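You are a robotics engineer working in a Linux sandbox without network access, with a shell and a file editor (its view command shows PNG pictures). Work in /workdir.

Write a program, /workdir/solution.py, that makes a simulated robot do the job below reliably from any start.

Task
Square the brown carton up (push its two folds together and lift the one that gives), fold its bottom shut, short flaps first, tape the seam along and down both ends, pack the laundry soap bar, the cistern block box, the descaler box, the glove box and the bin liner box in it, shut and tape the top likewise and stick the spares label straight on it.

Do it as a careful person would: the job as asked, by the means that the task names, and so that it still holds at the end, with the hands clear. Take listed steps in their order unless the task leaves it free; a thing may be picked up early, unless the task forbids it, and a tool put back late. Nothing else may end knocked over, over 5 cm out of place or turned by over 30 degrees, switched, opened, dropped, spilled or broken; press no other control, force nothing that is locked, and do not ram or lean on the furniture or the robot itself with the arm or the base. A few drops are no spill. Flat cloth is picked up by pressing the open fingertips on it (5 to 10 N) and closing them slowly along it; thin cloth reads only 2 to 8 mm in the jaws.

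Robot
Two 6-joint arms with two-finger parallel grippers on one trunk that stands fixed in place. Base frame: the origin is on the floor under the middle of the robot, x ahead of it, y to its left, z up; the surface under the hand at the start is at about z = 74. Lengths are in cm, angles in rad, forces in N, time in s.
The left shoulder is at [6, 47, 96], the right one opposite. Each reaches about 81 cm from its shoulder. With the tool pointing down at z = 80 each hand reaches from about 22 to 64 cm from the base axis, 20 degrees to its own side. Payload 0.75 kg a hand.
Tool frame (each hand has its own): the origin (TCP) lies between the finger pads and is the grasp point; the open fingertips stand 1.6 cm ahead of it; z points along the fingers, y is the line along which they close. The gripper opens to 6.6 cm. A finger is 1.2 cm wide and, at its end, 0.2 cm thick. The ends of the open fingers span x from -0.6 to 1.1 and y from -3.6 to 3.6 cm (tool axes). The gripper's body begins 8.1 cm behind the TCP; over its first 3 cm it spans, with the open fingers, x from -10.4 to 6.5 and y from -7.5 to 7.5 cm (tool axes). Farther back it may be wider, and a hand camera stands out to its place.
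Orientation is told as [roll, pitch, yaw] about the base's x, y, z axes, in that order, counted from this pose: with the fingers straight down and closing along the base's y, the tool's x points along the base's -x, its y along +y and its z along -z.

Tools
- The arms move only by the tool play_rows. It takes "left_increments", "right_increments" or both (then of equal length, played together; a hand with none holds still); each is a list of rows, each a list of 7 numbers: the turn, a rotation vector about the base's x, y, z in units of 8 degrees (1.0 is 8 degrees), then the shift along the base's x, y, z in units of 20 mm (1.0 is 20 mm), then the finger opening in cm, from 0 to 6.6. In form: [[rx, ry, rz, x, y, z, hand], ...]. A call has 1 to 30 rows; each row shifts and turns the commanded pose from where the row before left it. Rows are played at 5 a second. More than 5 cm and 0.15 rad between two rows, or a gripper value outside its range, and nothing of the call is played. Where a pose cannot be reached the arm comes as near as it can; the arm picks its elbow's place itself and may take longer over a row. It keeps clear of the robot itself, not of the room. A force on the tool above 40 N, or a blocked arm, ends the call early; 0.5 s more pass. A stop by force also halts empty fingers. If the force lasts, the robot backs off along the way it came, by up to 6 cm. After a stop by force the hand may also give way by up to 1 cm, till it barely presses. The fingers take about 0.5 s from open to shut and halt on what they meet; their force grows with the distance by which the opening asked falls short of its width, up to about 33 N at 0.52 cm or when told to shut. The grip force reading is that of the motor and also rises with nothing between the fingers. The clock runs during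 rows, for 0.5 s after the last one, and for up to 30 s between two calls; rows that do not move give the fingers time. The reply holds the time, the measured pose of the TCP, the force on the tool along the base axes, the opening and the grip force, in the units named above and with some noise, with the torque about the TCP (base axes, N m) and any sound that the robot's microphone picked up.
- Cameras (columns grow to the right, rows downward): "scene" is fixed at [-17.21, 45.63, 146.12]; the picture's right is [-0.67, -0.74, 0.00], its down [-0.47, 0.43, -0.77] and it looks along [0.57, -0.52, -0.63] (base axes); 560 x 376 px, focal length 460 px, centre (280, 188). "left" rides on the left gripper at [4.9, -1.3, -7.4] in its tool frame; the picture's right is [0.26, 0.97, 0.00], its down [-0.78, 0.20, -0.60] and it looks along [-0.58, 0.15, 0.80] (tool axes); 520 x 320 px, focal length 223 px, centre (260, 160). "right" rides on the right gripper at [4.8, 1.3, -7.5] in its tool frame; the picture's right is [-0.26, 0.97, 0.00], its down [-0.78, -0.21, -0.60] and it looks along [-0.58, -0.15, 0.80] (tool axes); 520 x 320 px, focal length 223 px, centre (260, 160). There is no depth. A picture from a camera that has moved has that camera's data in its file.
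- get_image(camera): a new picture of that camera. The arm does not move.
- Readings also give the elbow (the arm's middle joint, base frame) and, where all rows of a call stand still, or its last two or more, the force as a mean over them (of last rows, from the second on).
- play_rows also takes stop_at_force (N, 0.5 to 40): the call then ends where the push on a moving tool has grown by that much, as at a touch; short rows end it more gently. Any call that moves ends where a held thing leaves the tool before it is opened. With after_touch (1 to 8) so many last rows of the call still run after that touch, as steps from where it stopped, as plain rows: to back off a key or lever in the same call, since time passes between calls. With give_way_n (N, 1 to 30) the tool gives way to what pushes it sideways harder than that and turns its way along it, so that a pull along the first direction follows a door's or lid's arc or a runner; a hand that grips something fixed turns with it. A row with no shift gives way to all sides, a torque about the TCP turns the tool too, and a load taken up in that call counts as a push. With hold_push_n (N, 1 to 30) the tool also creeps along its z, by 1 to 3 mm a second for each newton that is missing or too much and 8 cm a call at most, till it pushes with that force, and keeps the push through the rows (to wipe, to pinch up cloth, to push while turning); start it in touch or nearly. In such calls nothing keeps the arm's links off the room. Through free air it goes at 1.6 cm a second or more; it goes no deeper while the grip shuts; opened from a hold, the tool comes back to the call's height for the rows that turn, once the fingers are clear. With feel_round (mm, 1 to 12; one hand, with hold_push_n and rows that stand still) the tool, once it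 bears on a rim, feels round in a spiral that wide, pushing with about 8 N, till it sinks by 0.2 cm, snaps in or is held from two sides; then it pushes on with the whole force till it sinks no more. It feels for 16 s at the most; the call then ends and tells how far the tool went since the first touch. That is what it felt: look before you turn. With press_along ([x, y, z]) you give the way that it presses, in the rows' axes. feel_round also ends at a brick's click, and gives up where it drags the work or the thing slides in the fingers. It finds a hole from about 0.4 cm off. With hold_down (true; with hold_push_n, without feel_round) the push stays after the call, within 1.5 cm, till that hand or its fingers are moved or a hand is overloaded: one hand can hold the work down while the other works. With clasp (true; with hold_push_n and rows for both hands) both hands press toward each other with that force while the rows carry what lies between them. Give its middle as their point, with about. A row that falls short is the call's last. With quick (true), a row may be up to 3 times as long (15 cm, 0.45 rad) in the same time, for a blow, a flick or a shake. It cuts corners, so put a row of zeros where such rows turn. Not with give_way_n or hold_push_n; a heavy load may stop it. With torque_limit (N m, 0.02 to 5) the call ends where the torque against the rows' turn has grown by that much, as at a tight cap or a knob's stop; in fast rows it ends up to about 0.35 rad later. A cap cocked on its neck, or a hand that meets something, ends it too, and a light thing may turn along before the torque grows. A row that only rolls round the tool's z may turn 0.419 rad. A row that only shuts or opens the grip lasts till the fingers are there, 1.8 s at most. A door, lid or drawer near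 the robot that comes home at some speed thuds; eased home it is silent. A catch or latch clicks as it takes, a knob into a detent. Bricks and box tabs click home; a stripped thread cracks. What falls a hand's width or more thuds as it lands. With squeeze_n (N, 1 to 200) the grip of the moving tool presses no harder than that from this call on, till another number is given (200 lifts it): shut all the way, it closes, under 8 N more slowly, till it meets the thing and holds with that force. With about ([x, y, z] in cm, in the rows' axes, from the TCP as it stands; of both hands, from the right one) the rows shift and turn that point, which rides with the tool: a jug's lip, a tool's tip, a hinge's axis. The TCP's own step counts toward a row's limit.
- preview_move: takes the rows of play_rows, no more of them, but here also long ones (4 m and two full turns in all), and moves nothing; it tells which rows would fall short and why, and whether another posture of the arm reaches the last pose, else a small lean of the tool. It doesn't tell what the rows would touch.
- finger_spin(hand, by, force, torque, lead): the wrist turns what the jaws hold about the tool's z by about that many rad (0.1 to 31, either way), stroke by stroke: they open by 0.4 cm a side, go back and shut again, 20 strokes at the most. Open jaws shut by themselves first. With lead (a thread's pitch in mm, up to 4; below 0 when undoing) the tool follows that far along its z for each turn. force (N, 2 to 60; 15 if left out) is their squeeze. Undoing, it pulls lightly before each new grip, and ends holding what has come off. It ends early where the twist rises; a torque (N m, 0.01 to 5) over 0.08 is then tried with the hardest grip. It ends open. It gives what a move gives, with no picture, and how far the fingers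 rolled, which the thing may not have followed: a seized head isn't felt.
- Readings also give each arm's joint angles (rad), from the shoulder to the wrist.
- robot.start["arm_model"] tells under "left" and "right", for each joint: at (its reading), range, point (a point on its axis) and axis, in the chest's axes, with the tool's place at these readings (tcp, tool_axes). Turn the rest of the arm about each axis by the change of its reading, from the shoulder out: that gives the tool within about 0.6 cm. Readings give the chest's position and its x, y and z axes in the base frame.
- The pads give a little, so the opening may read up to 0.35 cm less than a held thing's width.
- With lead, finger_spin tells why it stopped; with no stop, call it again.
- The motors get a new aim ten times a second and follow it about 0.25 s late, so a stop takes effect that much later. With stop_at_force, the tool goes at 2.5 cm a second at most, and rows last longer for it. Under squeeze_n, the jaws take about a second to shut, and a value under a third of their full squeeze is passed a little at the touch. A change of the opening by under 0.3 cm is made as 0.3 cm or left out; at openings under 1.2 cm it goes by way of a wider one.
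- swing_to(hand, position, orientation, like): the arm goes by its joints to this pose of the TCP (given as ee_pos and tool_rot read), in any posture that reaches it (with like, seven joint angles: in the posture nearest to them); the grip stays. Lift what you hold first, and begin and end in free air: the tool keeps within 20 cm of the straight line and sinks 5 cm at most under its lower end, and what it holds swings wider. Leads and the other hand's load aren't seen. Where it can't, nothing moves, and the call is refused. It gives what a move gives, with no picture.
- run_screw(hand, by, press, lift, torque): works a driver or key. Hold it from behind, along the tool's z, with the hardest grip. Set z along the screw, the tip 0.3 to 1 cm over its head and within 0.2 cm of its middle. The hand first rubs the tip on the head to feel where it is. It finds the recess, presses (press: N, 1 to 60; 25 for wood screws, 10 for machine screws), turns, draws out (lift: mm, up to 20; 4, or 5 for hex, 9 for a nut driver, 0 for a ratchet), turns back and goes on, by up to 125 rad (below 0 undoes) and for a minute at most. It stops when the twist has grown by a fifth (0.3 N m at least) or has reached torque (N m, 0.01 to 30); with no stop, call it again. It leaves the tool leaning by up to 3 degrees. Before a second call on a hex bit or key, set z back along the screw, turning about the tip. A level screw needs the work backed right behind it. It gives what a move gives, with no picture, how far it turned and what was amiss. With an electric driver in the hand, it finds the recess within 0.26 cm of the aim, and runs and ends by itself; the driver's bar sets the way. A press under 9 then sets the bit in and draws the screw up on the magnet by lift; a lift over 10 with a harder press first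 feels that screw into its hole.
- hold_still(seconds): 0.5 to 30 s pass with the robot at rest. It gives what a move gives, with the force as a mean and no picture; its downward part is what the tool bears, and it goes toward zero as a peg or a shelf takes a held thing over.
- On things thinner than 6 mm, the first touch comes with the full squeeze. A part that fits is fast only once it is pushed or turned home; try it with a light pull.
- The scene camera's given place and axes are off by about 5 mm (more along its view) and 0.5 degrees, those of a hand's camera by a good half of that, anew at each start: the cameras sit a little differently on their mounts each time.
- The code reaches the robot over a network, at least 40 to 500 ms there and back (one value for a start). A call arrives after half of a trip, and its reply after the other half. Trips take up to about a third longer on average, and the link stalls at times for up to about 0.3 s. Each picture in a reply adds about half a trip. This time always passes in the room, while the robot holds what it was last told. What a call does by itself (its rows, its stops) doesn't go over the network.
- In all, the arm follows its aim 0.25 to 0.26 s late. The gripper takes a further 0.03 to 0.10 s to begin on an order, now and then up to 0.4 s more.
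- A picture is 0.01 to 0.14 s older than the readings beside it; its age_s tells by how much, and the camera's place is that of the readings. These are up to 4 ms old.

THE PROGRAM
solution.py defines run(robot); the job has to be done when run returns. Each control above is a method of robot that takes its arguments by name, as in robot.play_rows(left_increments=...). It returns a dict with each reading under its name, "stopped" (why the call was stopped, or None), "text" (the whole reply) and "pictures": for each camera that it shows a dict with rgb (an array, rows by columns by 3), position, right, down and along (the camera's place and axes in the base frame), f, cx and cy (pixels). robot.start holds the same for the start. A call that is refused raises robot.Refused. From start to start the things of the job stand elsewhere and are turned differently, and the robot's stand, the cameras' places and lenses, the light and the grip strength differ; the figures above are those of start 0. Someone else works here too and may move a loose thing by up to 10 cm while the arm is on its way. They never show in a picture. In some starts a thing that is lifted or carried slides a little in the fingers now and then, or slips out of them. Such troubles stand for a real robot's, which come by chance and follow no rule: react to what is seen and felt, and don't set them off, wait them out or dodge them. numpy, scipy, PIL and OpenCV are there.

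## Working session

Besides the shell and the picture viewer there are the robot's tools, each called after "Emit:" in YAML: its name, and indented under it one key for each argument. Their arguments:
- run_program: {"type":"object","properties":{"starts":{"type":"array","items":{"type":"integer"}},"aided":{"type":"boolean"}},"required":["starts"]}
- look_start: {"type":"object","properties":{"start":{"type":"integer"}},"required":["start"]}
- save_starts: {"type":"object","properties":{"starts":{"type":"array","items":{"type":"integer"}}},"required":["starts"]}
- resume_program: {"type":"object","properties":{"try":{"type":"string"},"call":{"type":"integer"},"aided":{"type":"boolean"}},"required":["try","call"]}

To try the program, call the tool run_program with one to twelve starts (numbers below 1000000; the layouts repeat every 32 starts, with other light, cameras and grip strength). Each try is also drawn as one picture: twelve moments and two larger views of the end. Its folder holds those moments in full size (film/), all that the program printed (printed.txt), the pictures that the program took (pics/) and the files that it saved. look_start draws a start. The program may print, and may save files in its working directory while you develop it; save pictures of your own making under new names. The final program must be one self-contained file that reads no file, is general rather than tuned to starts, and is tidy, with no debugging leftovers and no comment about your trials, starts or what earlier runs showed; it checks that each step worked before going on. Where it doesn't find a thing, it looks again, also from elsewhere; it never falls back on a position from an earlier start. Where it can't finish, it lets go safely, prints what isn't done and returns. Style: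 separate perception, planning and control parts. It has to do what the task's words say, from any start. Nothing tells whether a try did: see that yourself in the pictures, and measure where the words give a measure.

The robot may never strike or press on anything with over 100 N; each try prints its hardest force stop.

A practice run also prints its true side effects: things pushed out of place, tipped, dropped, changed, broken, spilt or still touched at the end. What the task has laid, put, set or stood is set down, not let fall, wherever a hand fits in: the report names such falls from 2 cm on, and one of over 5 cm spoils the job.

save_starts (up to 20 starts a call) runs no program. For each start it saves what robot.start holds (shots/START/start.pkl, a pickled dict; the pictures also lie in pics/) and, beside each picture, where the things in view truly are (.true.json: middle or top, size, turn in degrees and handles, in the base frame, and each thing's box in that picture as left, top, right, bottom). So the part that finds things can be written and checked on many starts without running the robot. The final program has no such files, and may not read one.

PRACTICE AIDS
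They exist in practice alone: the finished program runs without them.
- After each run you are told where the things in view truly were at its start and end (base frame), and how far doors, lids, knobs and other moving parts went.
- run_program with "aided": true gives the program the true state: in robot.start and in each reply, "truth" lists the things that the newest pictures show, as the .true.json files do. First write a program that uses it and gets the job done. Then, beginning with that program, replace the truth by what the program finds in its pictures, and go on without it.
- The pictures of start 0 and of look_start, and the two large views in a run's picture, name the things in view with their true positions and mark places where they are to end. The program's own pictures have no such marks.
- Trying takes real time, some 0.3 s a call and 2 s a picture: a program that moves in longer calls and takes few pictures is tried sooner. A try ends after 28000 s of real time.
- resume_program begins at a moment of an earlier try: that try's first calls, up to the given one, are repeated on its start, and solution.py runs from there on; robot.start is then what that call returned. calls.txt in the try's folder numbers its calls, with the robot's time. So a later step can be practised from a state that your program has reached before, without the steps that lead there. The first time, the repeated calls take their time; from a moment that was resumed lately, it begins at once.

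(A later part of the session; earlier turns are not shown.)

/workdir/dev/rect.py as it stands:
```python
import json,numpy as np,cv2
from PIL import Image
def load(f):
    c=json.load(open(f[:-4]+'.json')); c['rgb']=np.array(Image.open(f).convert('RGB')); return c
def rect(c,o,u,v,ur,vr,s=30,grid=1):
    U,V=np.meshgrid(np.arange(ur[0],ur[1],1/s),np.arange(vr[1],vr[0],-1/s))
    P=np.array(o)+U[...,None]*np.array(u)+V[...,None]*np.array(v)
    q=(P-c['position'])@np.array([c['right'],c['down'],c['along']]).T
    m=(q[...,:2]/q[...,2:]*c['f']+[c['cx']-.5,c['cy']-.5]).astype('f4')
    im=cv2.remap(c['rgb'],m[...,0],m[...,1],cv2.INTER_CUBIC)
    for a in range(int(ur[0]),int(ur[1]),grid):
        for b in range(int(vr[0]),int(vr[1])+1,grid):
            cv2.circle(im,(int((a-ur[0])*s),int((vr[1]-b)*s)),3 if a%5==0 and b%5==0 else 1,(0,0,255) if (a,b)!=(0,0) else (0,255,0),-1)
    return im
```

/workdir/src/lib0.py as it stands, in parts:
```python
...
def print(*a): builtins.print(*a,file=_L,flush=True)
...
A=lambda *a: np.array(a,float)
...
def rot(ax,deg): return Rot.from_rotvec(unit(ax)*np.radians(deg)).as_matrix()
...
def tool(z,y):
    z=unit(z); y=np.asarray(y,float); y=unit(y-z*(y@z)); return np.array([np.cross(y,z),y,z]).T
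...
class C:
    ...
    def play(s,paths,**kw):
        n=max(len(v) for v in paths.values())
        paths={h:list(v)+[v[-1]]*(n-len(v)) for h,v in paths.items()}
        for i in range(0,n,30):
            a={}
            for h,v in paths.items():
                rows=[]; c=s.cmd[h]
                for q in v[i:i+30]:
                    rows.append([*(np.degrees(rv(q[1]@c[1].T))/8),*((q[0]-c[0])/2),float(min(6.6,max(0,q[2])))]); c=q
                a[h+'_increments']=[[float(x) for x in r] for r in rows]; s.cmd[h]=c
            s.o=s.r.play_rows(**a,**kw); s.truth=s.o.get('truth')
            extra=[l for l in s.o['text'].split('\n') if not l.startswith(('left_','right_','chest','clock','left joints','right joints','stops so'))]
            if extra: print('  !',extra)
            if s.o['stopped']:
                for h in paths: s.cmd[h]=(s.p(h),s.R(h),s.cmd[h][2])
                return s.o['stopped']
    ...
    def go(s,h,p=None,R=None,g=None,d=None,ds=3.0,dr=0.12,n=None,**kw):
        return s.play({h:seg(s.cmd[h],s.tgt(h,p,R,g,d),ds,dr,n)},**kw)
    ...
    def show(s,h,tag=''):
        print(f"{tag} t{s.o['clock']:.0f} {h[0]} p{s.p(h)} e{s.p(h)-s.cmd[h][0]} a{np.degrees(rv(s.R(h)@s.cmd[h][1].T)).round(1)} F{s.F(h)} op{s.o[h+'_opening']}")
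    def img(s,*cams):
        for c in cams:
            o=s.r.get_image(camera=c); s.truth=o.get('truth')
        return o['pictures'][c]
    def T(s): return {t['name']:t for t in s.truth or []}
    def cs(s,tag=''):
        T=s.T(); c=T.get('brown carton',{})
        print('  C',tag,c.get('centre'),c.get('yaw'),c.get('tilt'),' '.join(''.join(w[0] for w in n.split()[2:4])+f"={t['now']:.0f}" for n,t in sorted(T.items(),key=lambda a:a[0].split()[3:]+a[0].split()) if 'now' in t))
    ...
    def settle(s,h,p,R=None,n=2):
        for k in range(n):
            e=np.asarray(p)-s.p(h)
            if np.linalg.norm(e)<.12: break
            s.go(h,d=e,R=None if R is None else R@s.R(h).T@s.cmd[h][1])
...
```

Emit:
run_program:
  starts: [0]
  aided: true

```text
start 0: the program ran to its end; ended at 38 s after 35 calls; force stops 0; side effects: sp gun is still touched; picture: runs/007_start0/film.png
truly, at the start (base frame, cm): brown carton middle [37.3, -2.0, 74.2], turned -77.0 degrees; laundry soap bar middle [43.0, 17.2, 75.7], turned 16.0 degrees; brown carton inside top [32.7, -3.0, 82.8], turned -77.0 degrees; cistern block box middle [50.9, 35.1, 75.5], turned -167.0 degrees; descaler box middle [34.7, 29.3, 75.8], turned 161.0 degrees; glove box middle [46.1, -34.0, 75.9], turned 0.0 degrees; bin liner box middle [59.2, -32.0, 76.0], turned 16.0 degrees; spares label middle [57.9, 20.6, 81.5], turned -105.0 degrees; brown carton back wall middle [41.1, -18.5, 75.2], turned to 178.0 degrees (shut 90.0, open 0.0); brown carton back bottom flap middle [31.7, -20.7, 75.2], turned to 0.0 degrees (shut 90.0, open 0.0); brown carton back top flap middle [50.5, -16.4, 75.2], turned to 0.0 degrees (shut 90.0, open 0.0); brown carton front bottom flap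 middle [27.9, -4.1, 74.2], turned to 0.0 degrees (shut 90.0, open 0.0); brown carton left wall middle [36.5, 1.5, 74.9], turned to 2.0 degrees (shut 90.0, open 0.0); brown carton left bottom flap middle [27.5, -0.6, 74.9], turned to 0.0 degrees (shut 90.0, open 0.0); brown carton front top flap middle [46.7, 0.2, 74.2], turned to 0.0 degrees (shut 90.0, open 0.0); brown carton left top flap middle [45.5, 3.5, 74.9], turned to 0.0 degrees (shut 90.0, open 0.0)
truly, at the end (base frame, cm): brown carton middle [37.3, -2.0, 74.2], turned -77.0 degrees; laundry soap bar middle [43.0, 17.2, 75.7], turned 16.0 degrees; brown carton inside top [32.7, -3.0, 82.8], turned -77.0 degrees; cistern block box middle [50.9, 35.1, 75.5], turned -167.0 degrees; descaler box middle [34.7, 29.3, 75.8], turned 161.0 degrees; glove box middle [46.1, -34.0, 75.9], turned 0.0 degrees; bin liner box middle [59.2, -32.0, 76.0], turned 16.0 degrees; spares label middle [57.9, 20.6, 81.5], turned -105.0 degrees; red tape gun middle [44.7, -5.2, 95.9], turned -76.0 degrees; brown carton left top flap middle [45.5, 3.5, 74.9], turned to 0.0 degrees (shut 90.0, open 0.0); brown carton front top flap middle [46.7, 0.2, 74.2], turned to 0.0 degrees (shut 90.0, open 0.0); brown carton left wall middle [36.5, 1.5, 74.9], turned to 2.0 degrees (shut 90.0, open 0.0); label feeder middle [60.4, 20.0, 77.7], turned -105.0 degrees; brown carton back top flap middle [50.5, -16.4, 75.2], turned to 0.0 degrees (shut 90.0, open 0.0); brown carton left bottom flap middle [27.5, -0.6, 74.9], turned to 0.0 degrees (shut 90.0, open 0.0); brown carton front bottom flap middle [27.9, -4.1, 74.2], turned to -0.0 degrees (shut 90.0, open 0.0)
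truly, parts that move: brown carton back wall turns from 90 (shut) to 0 (open) degrees: 178 at the start, 178 to 178 on the way, 178 at the end; brown carton back bottom flap turns from 90 (shut) to 0 (open) degrees: 0 at the start, 0 to 0 on the way, 0 at the end; brown carton back top flap turns from 90 (shut) to 0 (open) degrees: 0 at the start, 0 to 0 on the way, 0 at the end; brown carton front bottom flap turns from 90 (shut) to 0 (open) degrees: 0 at the start, 0 to 0 on the way, -0 at the end; brown carton left wall turns from 90 (shut) to 0 (open) degrees: 2 at the start, 2 to 2 on the way, 2 at the end; brown carton left bottom flap turns from 90 (shut) to 0 (open) degrees: 0 at the start, 0 to 0 on the way, 0 at the end; brown carton front top flap turns from 90 (shut) to 0 (open) degrees: 0 at the start, 0 to 0 on the way, 0 at the end; brown carton left top flap turns from 90 (shut) to 0 (open) degrees: 0 at the start, 0 to 0 on the way, 0 at the end
```

```bash
cd /workdir && dev/l 110; dev/v 3 1 1:
```

```text
/workdir/runs/007_start0 35 37.9 s get_image
  G  [-1.65  1.25  6.78] [ 4.26 -0.18 -0.51] 52 M [-0.08, -0.1, -0.01]
[array([ 1.06,  0.19,  0.  ,  2.21, -1.96,  1.23, -1.2 ]), array([ 1.06,  0.19,  0.  ,  2.21,  1.18, -1.23,  1
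 t16 r p[ 41.63 -19.46 101.6 ] e[ 0.03 -0.23 -0.72] a[ 0.7  1.4 -0.6] F[ 1.   0.8 -0.2] op2.16
[ 1.06  0.2   0.    2.21 -1.94  1.22 -1.19]
  G  [-3.35  0.42  3.36] [ 5.83 -1.3   1.91] 96 M [0.23, 0.17, -0.11]
79 t19 r p[ 41.6  -19.41  96.64] e[ 0.   -0.18 -0.68] a[ 0.6  1.3 -0.3] F[ 0.2  1.9 -1.5] op2.16
  G  [-3.38  0.37  3.37] [ 5.81 -1.34  1.98] 95 M [0.2, 0.44, 0.01]
78 t20 r p[ 41.61 -19.39  95.62] e[ 0.01 -0.16 -0.7 ] a[ 0.4  1.3 -0.1] F[ 0.1  0.1 -0.6] op2.16
  G  [-3.41  0.25  3.36] [ 5.87 -1.38  1.98] 95 M [0.23, 0.46, 0.05]
77.4 t21 r p[ 41.6  -19.38  94.94] e[ 0.   -0.15 -0.78] a[ 0.4  1.3 -0.1] F[0.5 0.4 0.2] op2.16
  G  [-3.35  0.3   3.37] [ 5.85 -1.38  1.99] 95 M [0.25, 0.41, 0.01]
76.8 t22 r p[ 41.58 -19.41  94.44] e[-0.02 -0.18 -0.68] a[ 0.5  1.2 -0.1] F[ 0.9  1.4 -0.6] op2.16
  G  [-3.42  0.23  3.39] [ 5.86 -1.41  2.02] 95 M [0.26, 0.42, 0.03]
76.4 t22 r p[ 41.57 -19.41  93.96] e[-0.03 -0.18 -0.76] a[ 0.2  1.2 -0.1] F[ 0.4 -0.8  0. ] op2.16
  G  [-3.35  0.25  3.4 ] [ 5.85 -1.4   1.93] 95 M [0.22, 0.43, 0.0]
76.2 t23 r p[ 41.6  -19.42  93.88] e[ 0.   -0.19 -0.64] a[ 0.1  1.1 -0.2] F[0.1 0.4 0.7] op2.16
  G  [-3.38  0.22  3.36] [ 5.83 -1.41  1.91] 95 M [0.15, 0.4, 0.04]
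76.0 t24 r p[ 41.57 -19.39  93.83] e[-0.03 -0.16 -0.49] a[-0.2  0.8  0.1] F[-1.7 -1.9  3.2] op2.16
  G  [-3.37  0.25  3.37] [ 5.82 -1.46  1.98] 96 M [0.07, 0.31, 0.0]
75.8 t25 r p[ 41.54 -19.37  93.8 ] e[-0.06 -0.14 -0.32] a[-0.4  0.6  0. ] F[ 0.1 -0.3  2.9] op2.16
  G  [-3.36  0.27  3.39] [ 5.84 -1.41  1.92] 96 M [-0.02, 0.34, 0.01]
-25 t26 r p[ 41.62 -18.75  93.6 ] e[ 0.02 -0.52 -0.52] a[-1.8  0.6 -0.2] F[-1.6 -5.8  4. ] op2.16
  G  [-3.34  0.33  3.32] [ 5.92 -1.34  1.92] 96 M [-0.21, 0.08, 0.13]
  C  [37.3, -2.0, 74.6] -77.0 2 bb=0 bt=0 ft=0 lt=0 bw=178 lw=2
-23 t27 r p[ 41.65 -16.74  93.6 ] e[ 0.05 -0.51 -0.52] a[-1.9  0.4 -0.3] F[-2.6 -6.2  2.6] op2.16
  G  [-3.35  0.32  3.38] [ 5.91 -1.33  1.9 ] 96 M [-0.21, -0.18, -0.07]
  C  [37.3, -2.0, 74.6] -77.0 2 bb=0 bt=0 ft=-0 lt=0 bw=178 lw=2
-20 t29 r p[ 41.66 -13.84  93.59] e[ 0.06 -0.61 -0.53] a[-2.   0.3 -0.4] F[-1.6 -6.3  4.7] op2.16
  G  [-3.31  0.45  3.27] [ 6.   -1.26  1.89] 96 M [-0.26, -0.23, -0.04]
  C  [37.3, -2.0, 74.6] -77.0 2 bb=0 bt=0 ft=-0 lt=0 bw=178 lw=2
-17 t31 r p[ 41.69 -10.88  93.59] e[ 0.09 -0.65 -0.53] a[-2.1  0.3 -0.4] F[-2.1 -7.5  3.5] op2.16
  G  [-3.26  0.55  3.24] [ 6.06 -1.15  1.76] 96 M [-0.25, -0.27, -0.11]
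  C  [37.3, -2.0, 74.6] -77.0 2 fb=-0 bt=0 ft=-0 lt=0 bw=178 lw=2
-14 t32 r p[41.72 -7.86 93.54] e[ 0.12 -0.63 -0.58] a[-2.5  0.2 -0.4] F[-2.8 -6.6  3.5] op2.16
  G  [-3.21  0.7   3.2 ] [ 6.01 -1.12  1.74] 97 M [-0.34, -0.22, -0.1]
  C  [37.3, -2.0, 74.5] -77.0 2 fb=-0 bt=0 ft=-0 lt=0 bw=178 lw=2
-13 t34 r p[41.54 -6.82 93.87] e[-0.06 -0.59 -2.45] a[-0.9  1.6 -0.4] F[-1.7 -1.5 -7.8] op2.16
  G  [-3.29  0.66  3.15] [ 6.  -1.1  1.7] 95 M [0.21, -0.11, -0.1]
  C  [37.3, -2.0, 74.2] -77.0 0 fb=-0 lb=0 ft=0 lt=0 bw=178 lw=2
-11 t36 r p[41.56 -4.71 95.95] e[-0.04 -0.48 -2.37] a[-0.7  1.5 -0.4] F[-1.6 -3.2 -6.1] op2.16
  G  [-3.24  0.83  3.12] [ 5.99 -0.89  1.69] 96 M [0.23, -0.11, -0.1]
  C  [37.3, -2.0, 74.2] -77.0 0 fb=-0 lb=0 bt=0 ft=0 lt=0 lw=2
-9 t38 r p[41.64 -2.76 98.36] e[ 0.04 -0.53 -1.96] a[-0.1  1.4 -0.4] F[-2.7 -5.8 -4.2] op2.16
  G  [-3.28  0.89  3.14] [ 6.03 -0.86  1.72] 96 M [0.22, -0.09, -0.13]
  C  [37.3, -2.0, 74.2] -77.0 0 fb=-0 lb=0 bt=0 ft=0 lt=0 lw=2
/workdir/runs/007_start0 8
```

View /workdir/v/a.png

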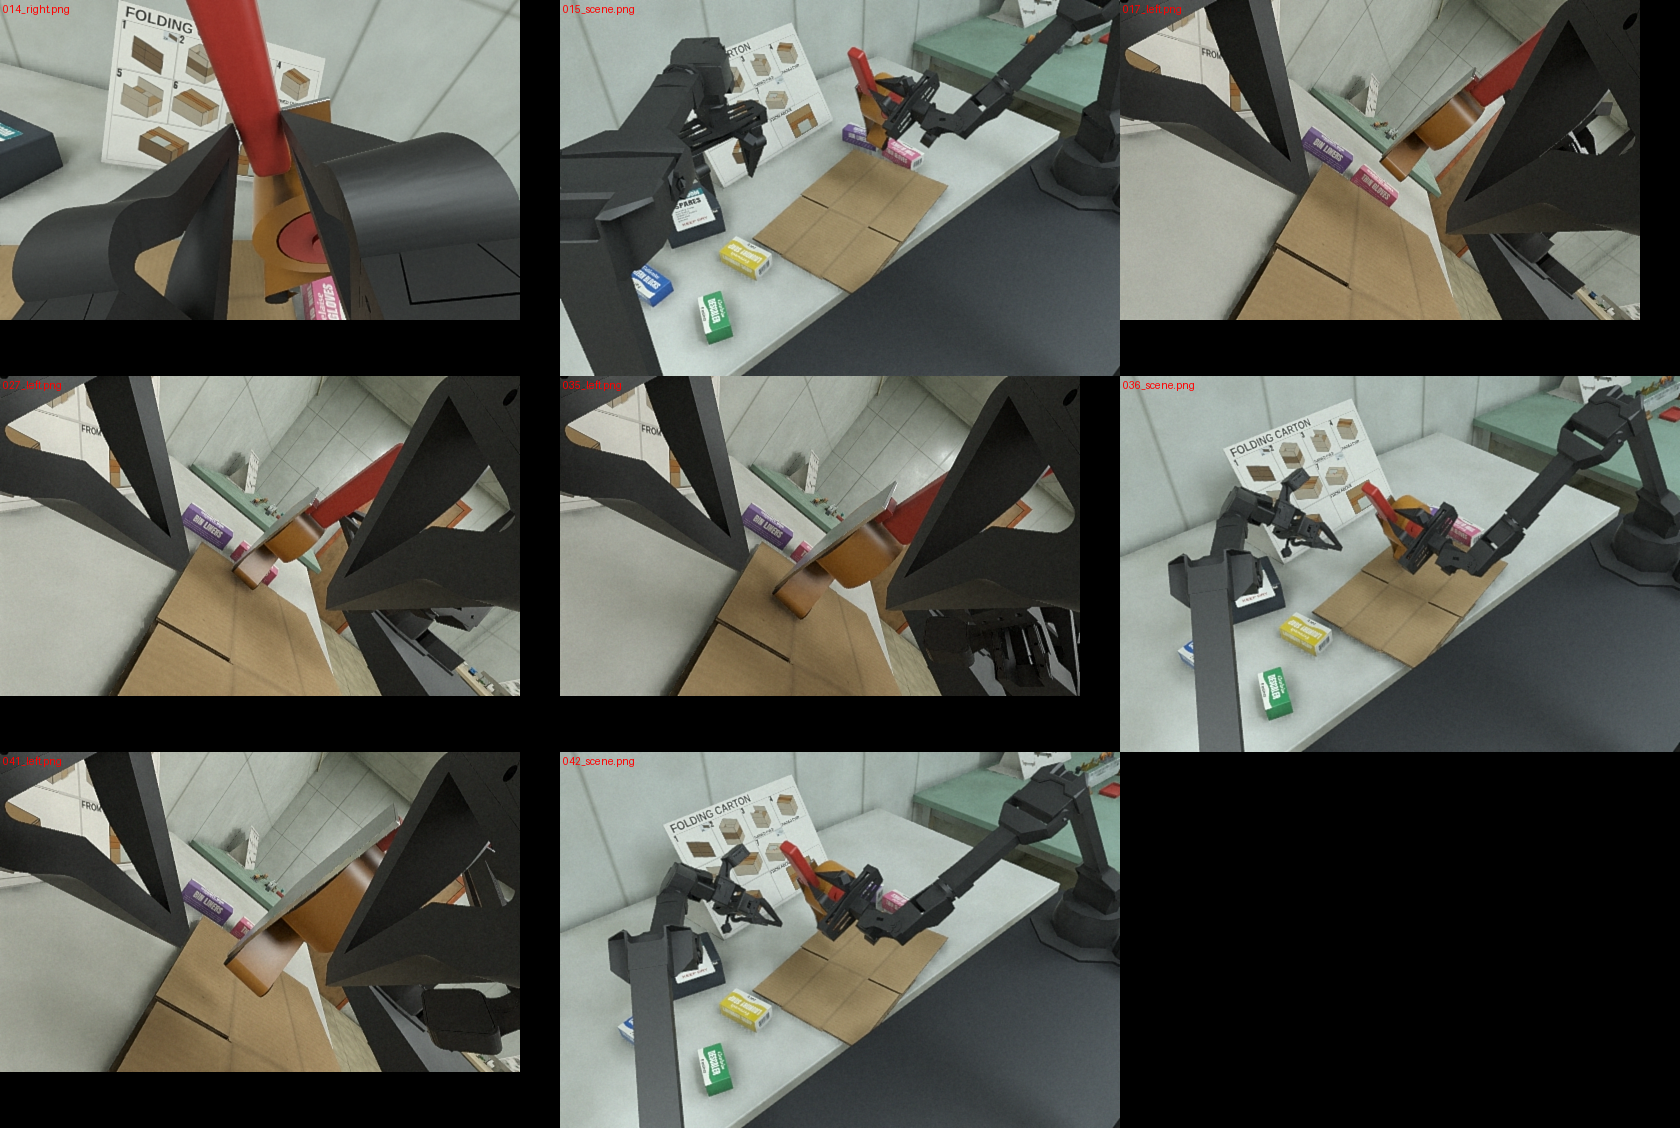

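```bash
cd /workdir && dev/b <<'E'
def fr(c):
    t=c.T()['brown carton']; return A(*t['centre'][:2],74),rot(Z,t['yaw'])@X,rot(Z,t['yaw'])@Y
def run(robot):
    c=C(robot); h='right'; l='left'
    o,ex,ez=fr(c)
    Rl=tool(-Z,-ex)
    c.go(l,p=o+8*ex+8*Z,R=Rl,g=0); c.go(l,d=-3*Z); c.go(l,d=-5*Z,ds=.5,stop_at_force=4); c.show(l); c.go(l,d=-.1*Z); c.show(l)
    c.go(l,d=-3.3*ex+1*ez,ds=.5); c.show(l); c.go(l,d=8*Z); c.img('scene'); c.cs()
    o,ex,ez=fr(c)
    Rl=tool(rot(ez,-25)@-Z,-ex); Rr=tool(rot(ez,30)@-Z,-ex); print(Rl[:,2],Rr[:,2])
    tipl=lambda p: p-1.6*Rl[:,2]; tipr=lambda p: p-1.6*Rr[:,2]
    c.go(l,p=tipl(o-13*ex+6*Z),R=Rl); c.go(l,d=-3*Z); c.settle(l,tipl(o-13*ex+3*Z)); c.go(l,d=-5*Z,ds=.5,stop_at_force=4); c.show(l)
    c.go(h,p=tipr(o+30.5*ex-2*ez+8*Z),R=Rr,g=0); c.go(h,d=-3*Z); c.settle(h,tipr(o+30.5*ex-2*ez+4*Z)); c.go(h,d=-6*Z,ds=.5,stop_at_force=4); c.show(h)
    c.img('left','right','scene')
    c.go(h,d=-4*ex+.15*Z,ds=.3,stop_at_force=10); c.show(h); c.cs()
    piv=o+12*ex-2*ez+.2*Z
    last=2
    for a in [8,15,25,45]:
        o=fr(c)[0]; piv=o+12*ex-2*ez+.2*Z
        c.play({h:[(tipr(piv+rot(ez,-b)@ex*(17-min(2,b*.06))),Rr,0) for b in np.arange(last+2,a+1,2)]}); last=a; c.show(h,a); c.cs()
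    c.img('scene')
    for a,b2 in [(45,20),(20,70),(70,30)]:
        c.play({h:[(tipr(piv+rot(ez,-b)@ex*15),Rr,0) for b in np.linspace(a,b2,12)]}); c.show(h,b2); c.cs()
    c.img('scene')
E
```

```text
(no output)
```

Emit:
run_program:
  starts: [17]
  aided: true

```text
start 17: the program ran to its end; ended at 42 s after 30 calls; force stops 0; side effects: sp label is still touched; picture: runs/008_start17/film.png
truly, at the start (base frame, cm): brown carton middle [39.2, -3.5, 74.2], turned -92.0 degrees; laundry soap bar middle [28.7, 15.6, 75.7], turned 16.0 degrees; brown carton inside top [34.5, -3.3, 82.8], turned -92.0 degrees; cistern block box middle [29.6, 24.8, 75.5], turned -6.0 degrees; descaler box middle [28.2, 36.1, 75.8], turned 2.0 degrees; glove box middle [27.2, -36.6, 75.9], turned -17.0 degrees; bin liner box middle [43.1, -38.4, 76.0], turned -26.0 degrees; spares label middle [43.8, 22.4, 81.5], turned -111.0 degrees; label feeder middle [46.2, 21.5, 77.7], turned -111.0 degrees; brown carton back wall middle [38.7, -20.4, 75.2], turned to 178.0 degrees (shut 90.0, open 0.0); brown carton back top flap middle [48.4, -20.7, 75.2], turned to 0.0 degrees (shut 90.0, open 0.0); brown carton back bottom flap middle [29.1, -20.2, 75.2], turned to 0.0 degrees (shut 90.0, open 0.0); brown carton left wall middle [39.3, 0.1, 74.9], turned to 2.0 degrees (shut 90.0, open 0.0); brown carton front top flap middle [48.9, -3.7, 74.2], turned to 0.0 degrees (shut 90.0, open 0.0); brown carton front bottom flap middle [29.6, -3.2, 74.2], turned to 0.0 degrees (shut 90.0, open 0.0); brown carton left bottom flap middle [30.1, 0.3, 74.9], turned to 0.0 degrees (shut 90.0, open 0.0)
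truly, at the end (base frame, cm): brown carton middle [39.5, -1.5, 74.2], turned -93.0 degrees; laundry soap bar middle [28.7, 15.6, 75.7], turned 16.0 degrees; brown carton inside top [34.8, -1.2, 82.8], turned -93.0 degrees; cistern block box middle [29.6, 24.8, 75.5], turned -6.0 degrees; descaler box middle [28.2, 36.1, 75.8], turned 2.0 degrees; glove box middle [27.2, -36.6, 75.9], turned -17.0 degrees; bin liner box middle [43.2, -38.4, 76.0], turned -26.0 degrees; spares label middle [43.8, 22.4, 81.5], turned -111.0 degrees; brown carton left wall middle [39.7, 2.0, 74.9], turned to 2.0 degrees (shut 90.0, open 0.0); brown carton back wall middle [38.6, -18.4, 75.2], turned to 178.0 degrees (shut 90.0, open 0.0); brown carton left bottom flap middle [30.5, 2.5, 74.9], turned to 0.0 degrees (shut 90.0, open 0.0); brown carton left top flap middle [49.0, 1.5, 74.9], turned to 0.0 degrees (shut 90.0, open 0.0); label feeder middle [46.2, 21.5, 77.7], turned -111.0 degrees; brown carton back bottom flap middle [29.0, -17.9, 75.2], turned to 0.0 degrees (shut 90.0, open 0.0); brown carton front bottom flap middle [29.9, -1.0, 74.2], turned to 0.0 degrees (shut 90.0, open 0.0); brown carton front top flap middle [49.2, -2.0, 74.2], turned to 0.0 degrees (shut 90.0, open 0.0)
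truly, parts that move: brown carton back wall turns from 90 (shut) to 0 (open) degrees: 178 at the start, 178 to 178 on the way, 178 at the end; brown carton back top flap turns from 90 (shut) to 0 (open) degrees: 0 at the start, 0 to 0 on the way, 0 at the end; brown carton back bottom flap turns from 90 (shut) to 0 (open) degrees: 0 at the start, 0 to 0 on the way, 0 at the end; brown carton left wall turns from 90 (shut) to 0 (open) degrees: 2 at the start, 2 to 2 on the way, 2 at the end; brown carton front top flap turns from 90 (shut) to 0 (open) degrees: 0 at the start, 0 to 0 on the way, 0 at the end; brown carton front bottom flap turns from 90 (shut) to 0 (open) degrees: 0 at the start, 0 to 0 on the way, 0 at the end; brown carton left bottom flap turns from 90 (shut) to 0 (open) degrees: 0 at the start, 0 to 0 on the way, 0 at the end; brown carton left top flap turns from 90 (shut) to 0 (open) degrees: 0 at the start, 0 to 0 on the way, 0 at the end
```

```bash
cd /workdir && dev/l 110; dev/v 3 1
```

```text
/workdir/runs/008_start17 30 41.5 s get_image
  ! ['left hand out of reach, approached as far as the arm can: row 8 (row 8: joint 2 at its end (1 is at the 
 t6 l p[38.75 -2.33 79.49] e[-0.17  9.17  5.49] a[ 0.2 -0.   0.4] F[ 2.8 -4.1  1.6] op0.0
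 t6 l p[38.69 -2.26 79.29] e[-0.23  9.24  5.39] a[ 0.3 -0.   0.5] F[ 4.7 -5.7  1.6] op0.0
 t8 l p[39.53  1.23 77.82] e[-0.51  9.46  3.92] a[1.4 0.9 0.8] F[ 10.5 -15.7  -3.1] op0.0
  C  [39.2, -3.5, 74.2] -92.0 0 fb=0 lb=0 bt=0 ft=0 lt=0 bw=178 lw=2
[-0.01 -0.42 -0.91] [ 0.02  0.5  -0.87]
  ! ["stopped in row 2 (left hand): the force on the tool changed by as much as was asked; the commanded pose 
 t16 l p[39.86 10.04 78.2 ] e[0. 0. 0.] a[0. 0. 0.] F[-1.4  1.2  1.8] op0.0
  ! ["stopped in row 7 (right hand): the force on the tool changed by as much as was asked; the commanded pose
 t22 r p[ 35.75 -34.76  76.6 ] e[0. 0. 0.] a[0. 0. 0.] F[-0.7  1.6  0.2] op0.0
 t26 r p[ 35.91 -31.01  76.91] e[ 0.02 -0.25  0.16] a[-0.1  0.  -0.1] F[-2.8 -1.5  3.6] op0.0
  C  [39.8, -1.6, 74.2] -94.0 0 bb=0 lb=0 rb=-0 lt=0 bw=178 lw=2 rw=2
8 t27 r p[ 36.61 -31.01  77.37] e[-0.17 -0.34 -0.51] a[-0.1  0.9 -0.5] F[-0.5  0.2 -5.6] op0.0
  C  [39.5, -1.5, 74.2] -93.0 0 bb=0 lb=0 rb=-0 lt=0 bw=178 lw=2 rw=2
15 t28 r p[ 36.49 -30.16  78.98] e[-0.02 -0.27 -0.52] a[-0.1  0.8 -0.5] F[ 0.4 -0.1 -6.3] op0.0
  C  [39.5, -1.5, 74.2] -93.0 0 bb=0 lb=0 rb=-0 lt=0 bw=178 lw=2 rw=2
25 t30 r p[ 36.42 -28.57  81.48] e[-0.14 -0.31 -0.66] a[-0.2  0.9 -0.5] F[ 0.5  0.4 -6.3] op0.0
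  C  [39.5, -1.5, 74.2] -93.0 0 bb=0 lb=0 rb=-0 lt=0 bw=178 lw=2 rw=2
45 t32 r p[ 36.55 -25.14  85.38] e[-0.13 -0.32 -0.81] a[-0.3  0.9 -0.4] F[ 0.1 -0.2 -4.9] op0.0
  C  [39.5, -1.5, 74.2] -93.0 0 bb=0 lb=0 rb=-0 lt=0 bw=178 lw=2 rw=2
20 t36 r p[ 37.01 -28.34  81.1 ] e[ 0.45 -0.03  0.38] a[ 0.1 -0.3 -0.1] F[0.6 1.5 2.8] op0.0
  C  [39.5, -1.5, 74.2] -93.0 0 bb=0 lb=0 rb=-0 lt=0 bw=178 lw=2 rw=2
70 t38 r p[ 37.   -19.64  89.19] e[ 0.12 -0.29 -0.49] a[-0.7  0.6 -0.5] F[-3.2 -2.  -1.9] op0.0
  C  [39.5, -1.5, 74.2] -93.0 0 fb=0 lb=0 ft=0 lt=0 bw=178 lw=2 rw=2
30 t41 r p[ 36.93 -27.12  83.54] e[0.33 0.08 0.45] a[ 0.  -0.3 -0.1] F[0.5 0.9 3.3] op0.0
  C  [39.5, -1.5, 74.2] -93.0 0 bb=0 lb=0 rb=-0 lt=0 bw=178 lw=2 rw=2
/workdir/runs/008_start17 6
```

View /workdir/v/a.png

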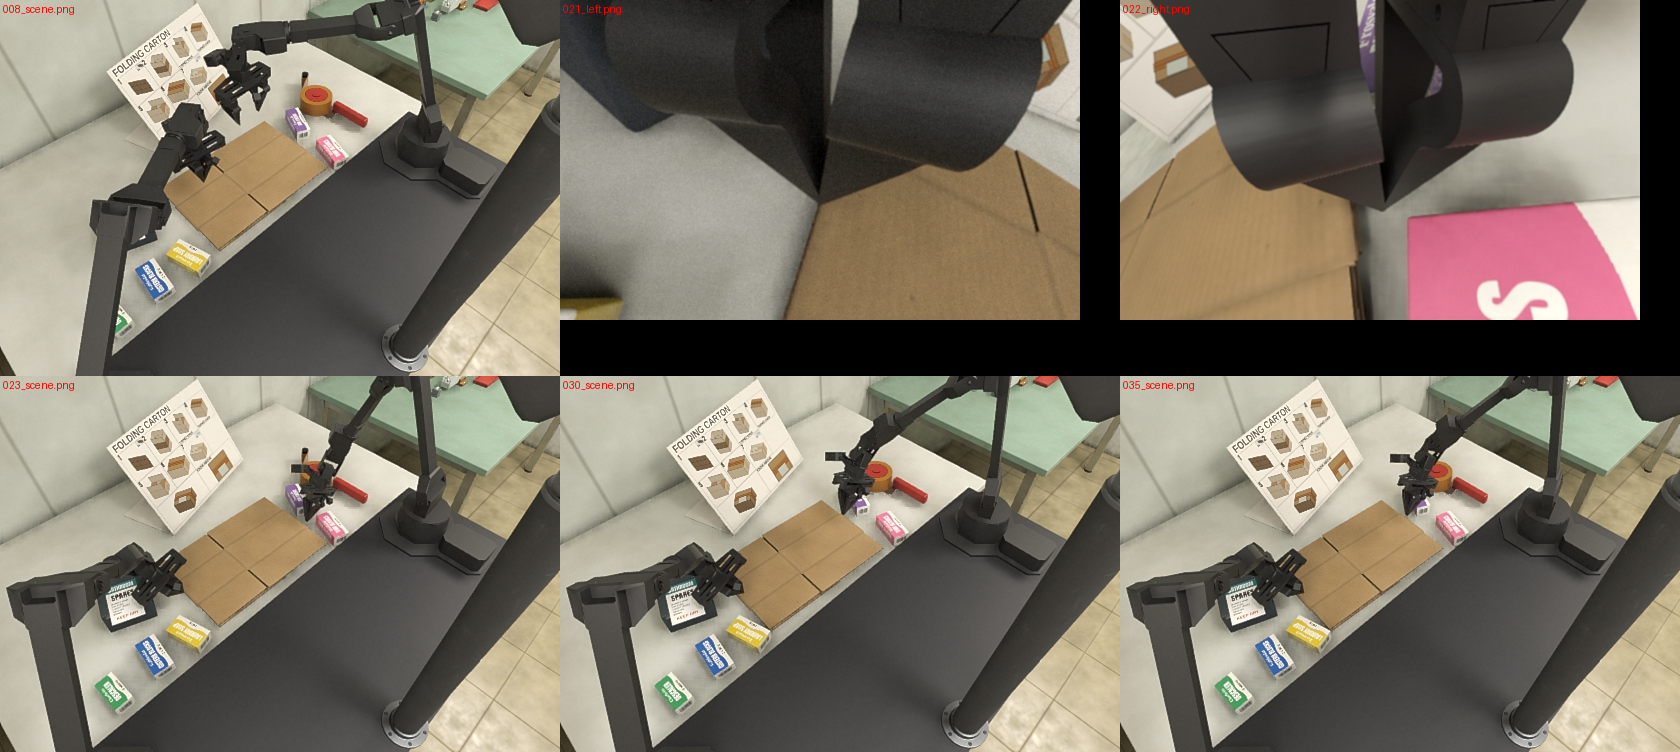

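```bash
cd /workdir && python3 - <<'E'
import sys; sys.path.insert(0,'/workdir/dev')
from rect import *
ims=[rect(load(f'/workdir/runs/005_start0/pics/{n}_left.png'),[38,-8,92.5],[-1,0,0],[0,0,1],(-13,10),(-4,24),s=24) for n in('003','006','008')]
im=np.hstack(ims); im=(255*(im/255.)**.6).astype('u1')
Image.fromarray(im).save('/workdir/v/a.png')
E
```

```text
(no output)
```

View /workdir/v/a.png

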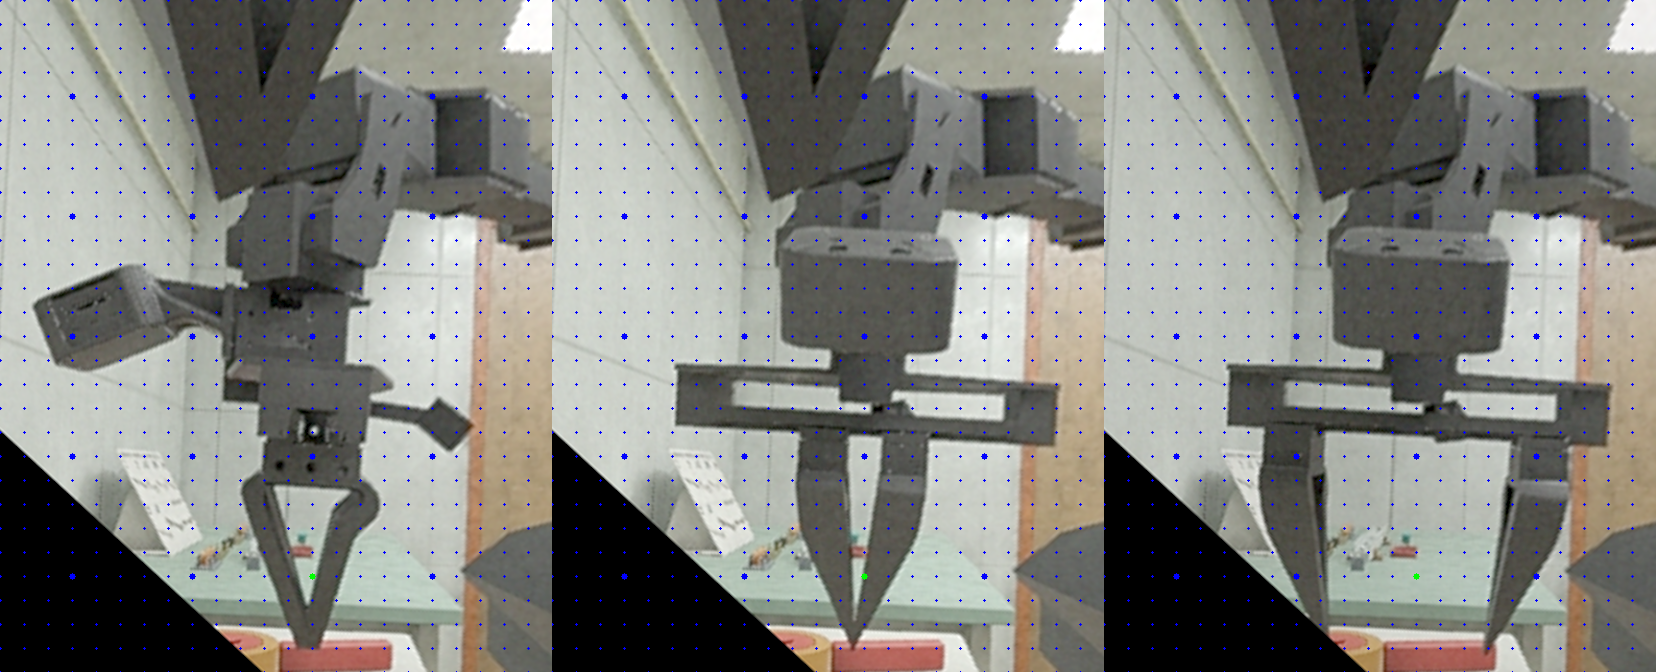

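```bash
cd /workdir && cat >> src/lib0.py <<'E'
def fr(c):
    t=c.T()['brown carton']; return A(*t['centre'][:2],74),rot(Z,t['yaw'])@X,rot(Z,t['yaw'])@Y
E
sed -i "s/if extra: print('  !',extra)/if extra: print('  !',[e.replace('the force on the tool changed by as much as was asked; the commanded pose now lies on the row\\\\'s line, as far along as the tool got','touch') for e in extra])/" src/lib0.py
dev/b <<'E'
def run(robot):
    c=C(robot); h='right'; l='left'
    o,ex,ez=fr(c)
    Rl=tool(-Z,-ex)
    c.go(h,p=o+9*ex+8*Z,R=Rl,g=0); c.go(h,d=-3*Z); c.go(h,d=-5*Z,ds=.5,stop_at_force=4); c.go(h,d=-.1*Z); c.show(h)
    c.go(h,d=-3.6*ex+1*ez,ds=.5); c.show(h); c.go(h,d=8*Z); c.img('scene'); c.cs()
    o,ex,ez=fr(c)
    Rl=tool(-Z,rot(Z,60)@-ex); Rr=lambda a: tool(rot(ez,a)@-Z,-ex)
    tipl=lambda p: p-1.6*Rl[:,2]; tipr=lambda p,a=20: p-Rr(a)@A(0,-3.3,1.6)
    c.go(l,p=tipl(o-13.5*ex-2*ez+9*Z),R=Rl,g=0); c.go(l,d=-6*Z); c.settle(l,tipl(o-13.5*ex-2*ez+3*Z)); c.go(l,d=-5*Z,ds=.5,stop_at_force=4); c.show(l)
    c.go(h,p=tipr(o+30*ex-2*ez+8*Z),R=Rr(20),g=6.6); c.go(h,d=-3*Z); c.settle(h,tipr(o+30*ex-2*ez+4*Z)); c.go(h,d=-6*Z,ds=.5,stop_at_force=4); c.show(h)
    c.img('left','right','scene')
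    c.go(h,d=-4*ex+.1*Z,ds=.3,stop_at_force=10); c.show(h); c.show(l); c.cs(); c.img('right')
    last=2
    def arc(a,b2):
        c.play({h:[(tipr(piv+rot(ez,-b)@ex*(16.5-min(1.5,b*.06)),min(50,20+b)),Rr(min(50,20+b)),6.6) for b in np.linspace(a,b2,max(4,abs(b2-a)//3))]}); c.show(h,b2); c.cs()
    for a in [8,15,25,50]:
        o=fr(c)[0]; piv=o+12*ex-2*ez+.2*Z
        arc(last,a); last=a
    c.img('scene')
    arc(50,35); arc(35,20); c.img('scene')
    arc(20,50); c.go(l,d=-3*ex+25*Z); c.cs(); arc(50,70); arc(70,90); arc(90,110); c.img('scene'); arc(110,50); c.img('scene')
E
```

```text
(no output)
```

Emit:
run_program:
  starts: [17]
  aided: true

```text
start 17: the program ran to its end; ended at 50 s after 37 calls; force stops 0; side effects: none; picture: runs/009_start17/film.png
truly, at the start (base frame, cm): brown carton middle [39.2, -3.5, 74.2], turned -92.0 degrees; laundry soap bar middle [28.7, 15.6, 75.7], turned 16.0 degrees; brown carton inside top [34.5, -3.3, 82.8], turned -92.0 degrees; cistern block box middle [29.6, 24.8, 75.5], turned -6.0 degrees; descaler box middle [28.2, 36.1, 75.8], turned 2.0 degrees; glove box middle [27.2, -36.6, 75.9], turned -17.0 degrees; bin liner box middle [43.1, -38.4, 76.0], turned -26.0 degrees; spares label middle [43.8, 22.4, 81.5], turned -111.0 degrees; label feeder middle [46.2, 21.5, 77.7], turned -111.0 degrees; brown carton back wall middle [38.7, -20.4, 75.2], turned to 178.0 degrees (shut 90.0, open 0.0); brown carton back top flap middle [48.4, -20.7, 75.2], turned to 0.0 degrees (shut 90.0, open 0.0); brown carton back bottom flap middle [29.1, -20.2, 75.2], turned to 0.0 degrees (shut 90.0, open 0.0); brown carton left wall middle [39.3, 0.1, 74.9], turned to 2.0 degrees (shut 90.0,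 open 0.0); brown carton front top flap middle [48.9, -3.7, 74.2], turned to 0.0 degrees (shut 90.0, open 0.0); brown carton front bottom flap middle [29.6, -3.2, 74.2], turned to 0.0 degrees (shut 90.0, open 0.0); brown carton left bottom flap middle [30.1, 0.3, 74.9], turned to 0.0 degrees (shut 90.0, open 0.0)
truly, at the end (base frame, cm): brown carton middle [36.3, 6.9, 78.5], turned -80.0 degrees; laundry soap bar middle [28.7, 15.6, 75.7], turned 16.0 degrees; brown carton inside top [31.3, 3.7, 86.4], turned -80.0 degrees; cistern block box middle [29.6, 24.8, 75.5], turned -6.0 degrees; descaler box middle [28.2, 36.1, 75.8], turned 2.0 degrees; glove box middle [27.2, -36.6, 75.9], turned -17.0 degrees; bin liner box middle [43.2, -38.4, 76.0], turned -26.0 degrees; spares label middle [43.8, 22.4, 81.5], turned -111.0 degrees; brown carton back wall middle [38.7, -10.1, 78.9], turned to 163.6 degrees (shut 90.0, open 0.0); brown carton back bottom flap middle [29.2, -11.5, 78.1], turned to -1.1 degrees (shut 90.0, open 0.0); brown carton right bottom flap middle [30.4, -14.3, 74.4], turned to 1.6 degrees (shut 90.0, open 0.0); brown carton left top flap middle [44.7, 11.0, 83.2], turned to -1.3 degrees (shut 90.0, open 0.0); brown carton back top flap middle [48.2, -8.7, 79.8], turned to -0.4 degrees (shut 90.0, open 0.0); brown carton left wall middle [35.6, 9.7, 82.3], turned to 16.4 degrees (shut 90.0, open 0.0); brown carton front top flap middle [45.8, 8.2, 79.6], turned to 2.3 degrees (shut 90.0, open 0.0); brown carton left bottom flap middle [26.5, 8.4, 81.5], turned to -0.2 degrees (shut 90.0, open 0.0)
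truly, parts that move: brown carton back wall turns from 90 (shut) to 0 (open) degrees: 178 at the start, 140.3 to 178 on the way, 163.6 at the end; brown carton back top flap turns from 90 (shut) to 0 (open) degrees: 0 at the start, -0.4 to 0 on the way, -0.4 at the end; brown carton back bottom flap turns from 90 (shut) to 0 (open) degrees: 0 at the start, -1.1 to 0 on the way, -1.1 at the end; brown carton left wall turns from 90 (shut) to 0 (open) degrees: 2 at the start, 2 to 39.8 on the way, 16.4 at the end; brown carton front top flap turns from 90 (shut) to 0 (open) degrees: 0 at the start, 0 to 2.3 on the way, 2.3 at the end; brown carton front bottom flap turns from 90 (shut) to 0 (open) degrees: 0 at the start, 0 to 1.1 on the way, 1.1 at the end; brown carton left bottom flap turns from 90 (shut) to 0 (open) degrees: 0 at the start, -0.2 to 0 on the way, -0.2 at the end; brown carton left top flap turns from 90 (shut) to 0 (open) degrees: 0 at the start, -1.3 to 0 on the way, -1.3 at the end
```

```bash
cd /workdir && dev/l 110; dev/v 3 .9
```

```text
/workdir/runs/009_start17 37 50.1 s get_image
  ! ['stopped in row 7 (right hand): touch']
 t5 r p[ 38.9  -12.5   77.03] e[0.  0.  0.1] a[-0.1  0.  -0. ] F[-2.6 -3.3  1.3] op0.0
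 t8 r p[40.1  -9.06 77.07] e[ 0.07 -0.12  0.14] a[ 0.1 -0.1  0. ] F[-7.2 -7.4  2. ] op0.0
  C  [39.2, -3.4, 74.2] -92.0 0 bb=0 fb=0 lb=0 bt=0 ft=0 lt=0 bw=178 lw=2
  ! ['stopped in row 8 (left hand): touch']
 t15 l p[37.59 10.19 75.72] e[0. 0. 0.] a[0. 0. 0.] F[-2.8  4.4  0.3] op0.0
  ! ['stopped in row 9 (right hand): touch']
 t22 r p[ 36.22 -30.76  77.29] e[0. 0. 0.] a[0. 0. 0.] F[ 2.   1.9 -4.1] op6.59
  ! ['stopped in row 14 (right hand): touch']
 t26 r p[ 36.39 -28.26  77.65] e[0. 0. 0.] a[0. 0. 0.] F[ 1.6  1.5 -0.3] op6.59
 t26 l p[38.14 10.91 75.71] e[ 0.55  0.72 -0.01] a[0.6 0.1 0.8] F[-4.1  6.5  0.6] op0.0
  C  [39.9, -1.9, 74.2] -92.0 0 bb=0 fb=0 lb=0 rb=-0 lt=0 bw=178 lw=2
8 t27 r p[ 36.99 -28.17  78.75] e[-0.01 -0.65 -0.64] a[-0.5  0.4 -0.3] F[ 6.3 -2.7 -7.1] op6.59
  C  [40.2, -1.5, 74.4] -92.0 1 bb=0 fb=0 lb=0 bt=0 lt=0 bw=178 lw=2
15 t28 r p[ 37.61 -27.88  80.63] e[ 0.29 -1.18 -0.81] a[-0.9  0.6 -1.1] F[ 5.7 -6.  -5.6] op6.59
  C  [40.8, -1.0, 74.8] -92.0 3 bb=0 fb=0 lb=0 bt=0 lt=0 bw=178 lw=2
25 t30 r p[ 38.67 -27.31  83.07] e[ 0.72 -2.   -0.93] a[-1.4  0.2 -2.4] F[  5.1 -11.9  -3.9] op6.59
  C  [41.6, 0.0, 75.5] -92.0 6 bb=0 fb=0 lb=0 bt=0 lt=0 bw=178 lw=2
50 t32 r p[ 40.53 -23.76  88.96] e[ 1.65 -3.1  -0.29] a[-0.7  0.1 -4.4] F[ -5.1 -19.7   8.3] op6.59
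  C  [42.5, 0.5, 74.2] -90.0 0 bb=-0 fb=0 lb=-0 bt=-0 lt=-0 bw=141 lw=39
35 t34 r p[ 40.18 -25.3   86.65] e[ 1.4  -1.99  0.29] a[-0.6 -1.7 -2.7] F[  0.9 -12.2   8.9] op6.59
  C  [42.5, 0.5, 74.2] -90.0 0 bb=-0 fb=0 lb=-0 rb=-0 lt=-0 bw=150 lw=30
20 t35 r p[ 39.2  -26.32  82.79] e[ 0.47 -1.53  0.01] a[ 0.1 -0.2 -2.3] F[-4.4 -9.9  4.4] op6.59
  C  [42.3, 0.4, 74.2] -91.0 0 bb=-0 fb=0 lb=-0 rb=-0 lt=-0 bw=163 lw=17
50 t38 r p[ 40.58 -23.72  89.03] e[ 1.7  -3.06 -0.22] a[-0.7 -0.2 -4.7] F[ -5.  -19.8   8.3] op6.59
  C  [42.7, 0.5, 74.2] -89.0 0 bb=-0 fb=0 lb=-0 rb=-0 lt=-0 bw=140 lw=40
  C  [36.4, 6.6, 78.8] -79.0 21 bb=-1 lb=0 rb=2 bt=-0 lt=0 bw=159 lw=21
70 t42 r p[ 38.65 -16.34  91.18] e[-0.38 -0.18 -0.67] a[-0.3  0.7  0.1] F[-1.7 -2.2 -1.9] op6.59
  C  [36.3, 6.9, 78.5] -80.0 17 bb=-1 lb=-0 rb=2 bt=-0 lt=-1 bw=164 lw=16
90 t44 r p[ 38.87 -11.29  92.53] e[-0.34 -0.26 -0.23] a[-0.2  0.2  0.2] F[-4.7 -3.5  0.6] op6.59
  C  [36.3, 6.9, 78.5] -80.0 17 bb=-1 lb=-0 rb=2 bt=-0 lt=-1 bw=164 lw=16
110 t45 r p[39.06 -6.05 91.55] e[-0.33 -0.15 -0.3 ] a[-0.3  0.2  0.2] F[-5.6 -5.1  1.6] op6.59
  C  [36.3, 6.9, 78.5] -80.0 17 bb=-1 fb=1 lb=-0 rb=2 bt=-0 lt=-1 bw=164 lw=16
50 t50 r p[ 38.85 -20.62  89.11] e[-0.03  0.04 -0.14] a[-0.2 -0.1  0.1] F[2.5 1.9 1.2] op6.59
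  C  [36.3, 6.9, 78.5] -80.0 17 bb=-1 lb=-0 rb=2 bt=-0 ft=2 lt=-1 bw=164 lw=16
/workdir/runs/009_start17 9
```

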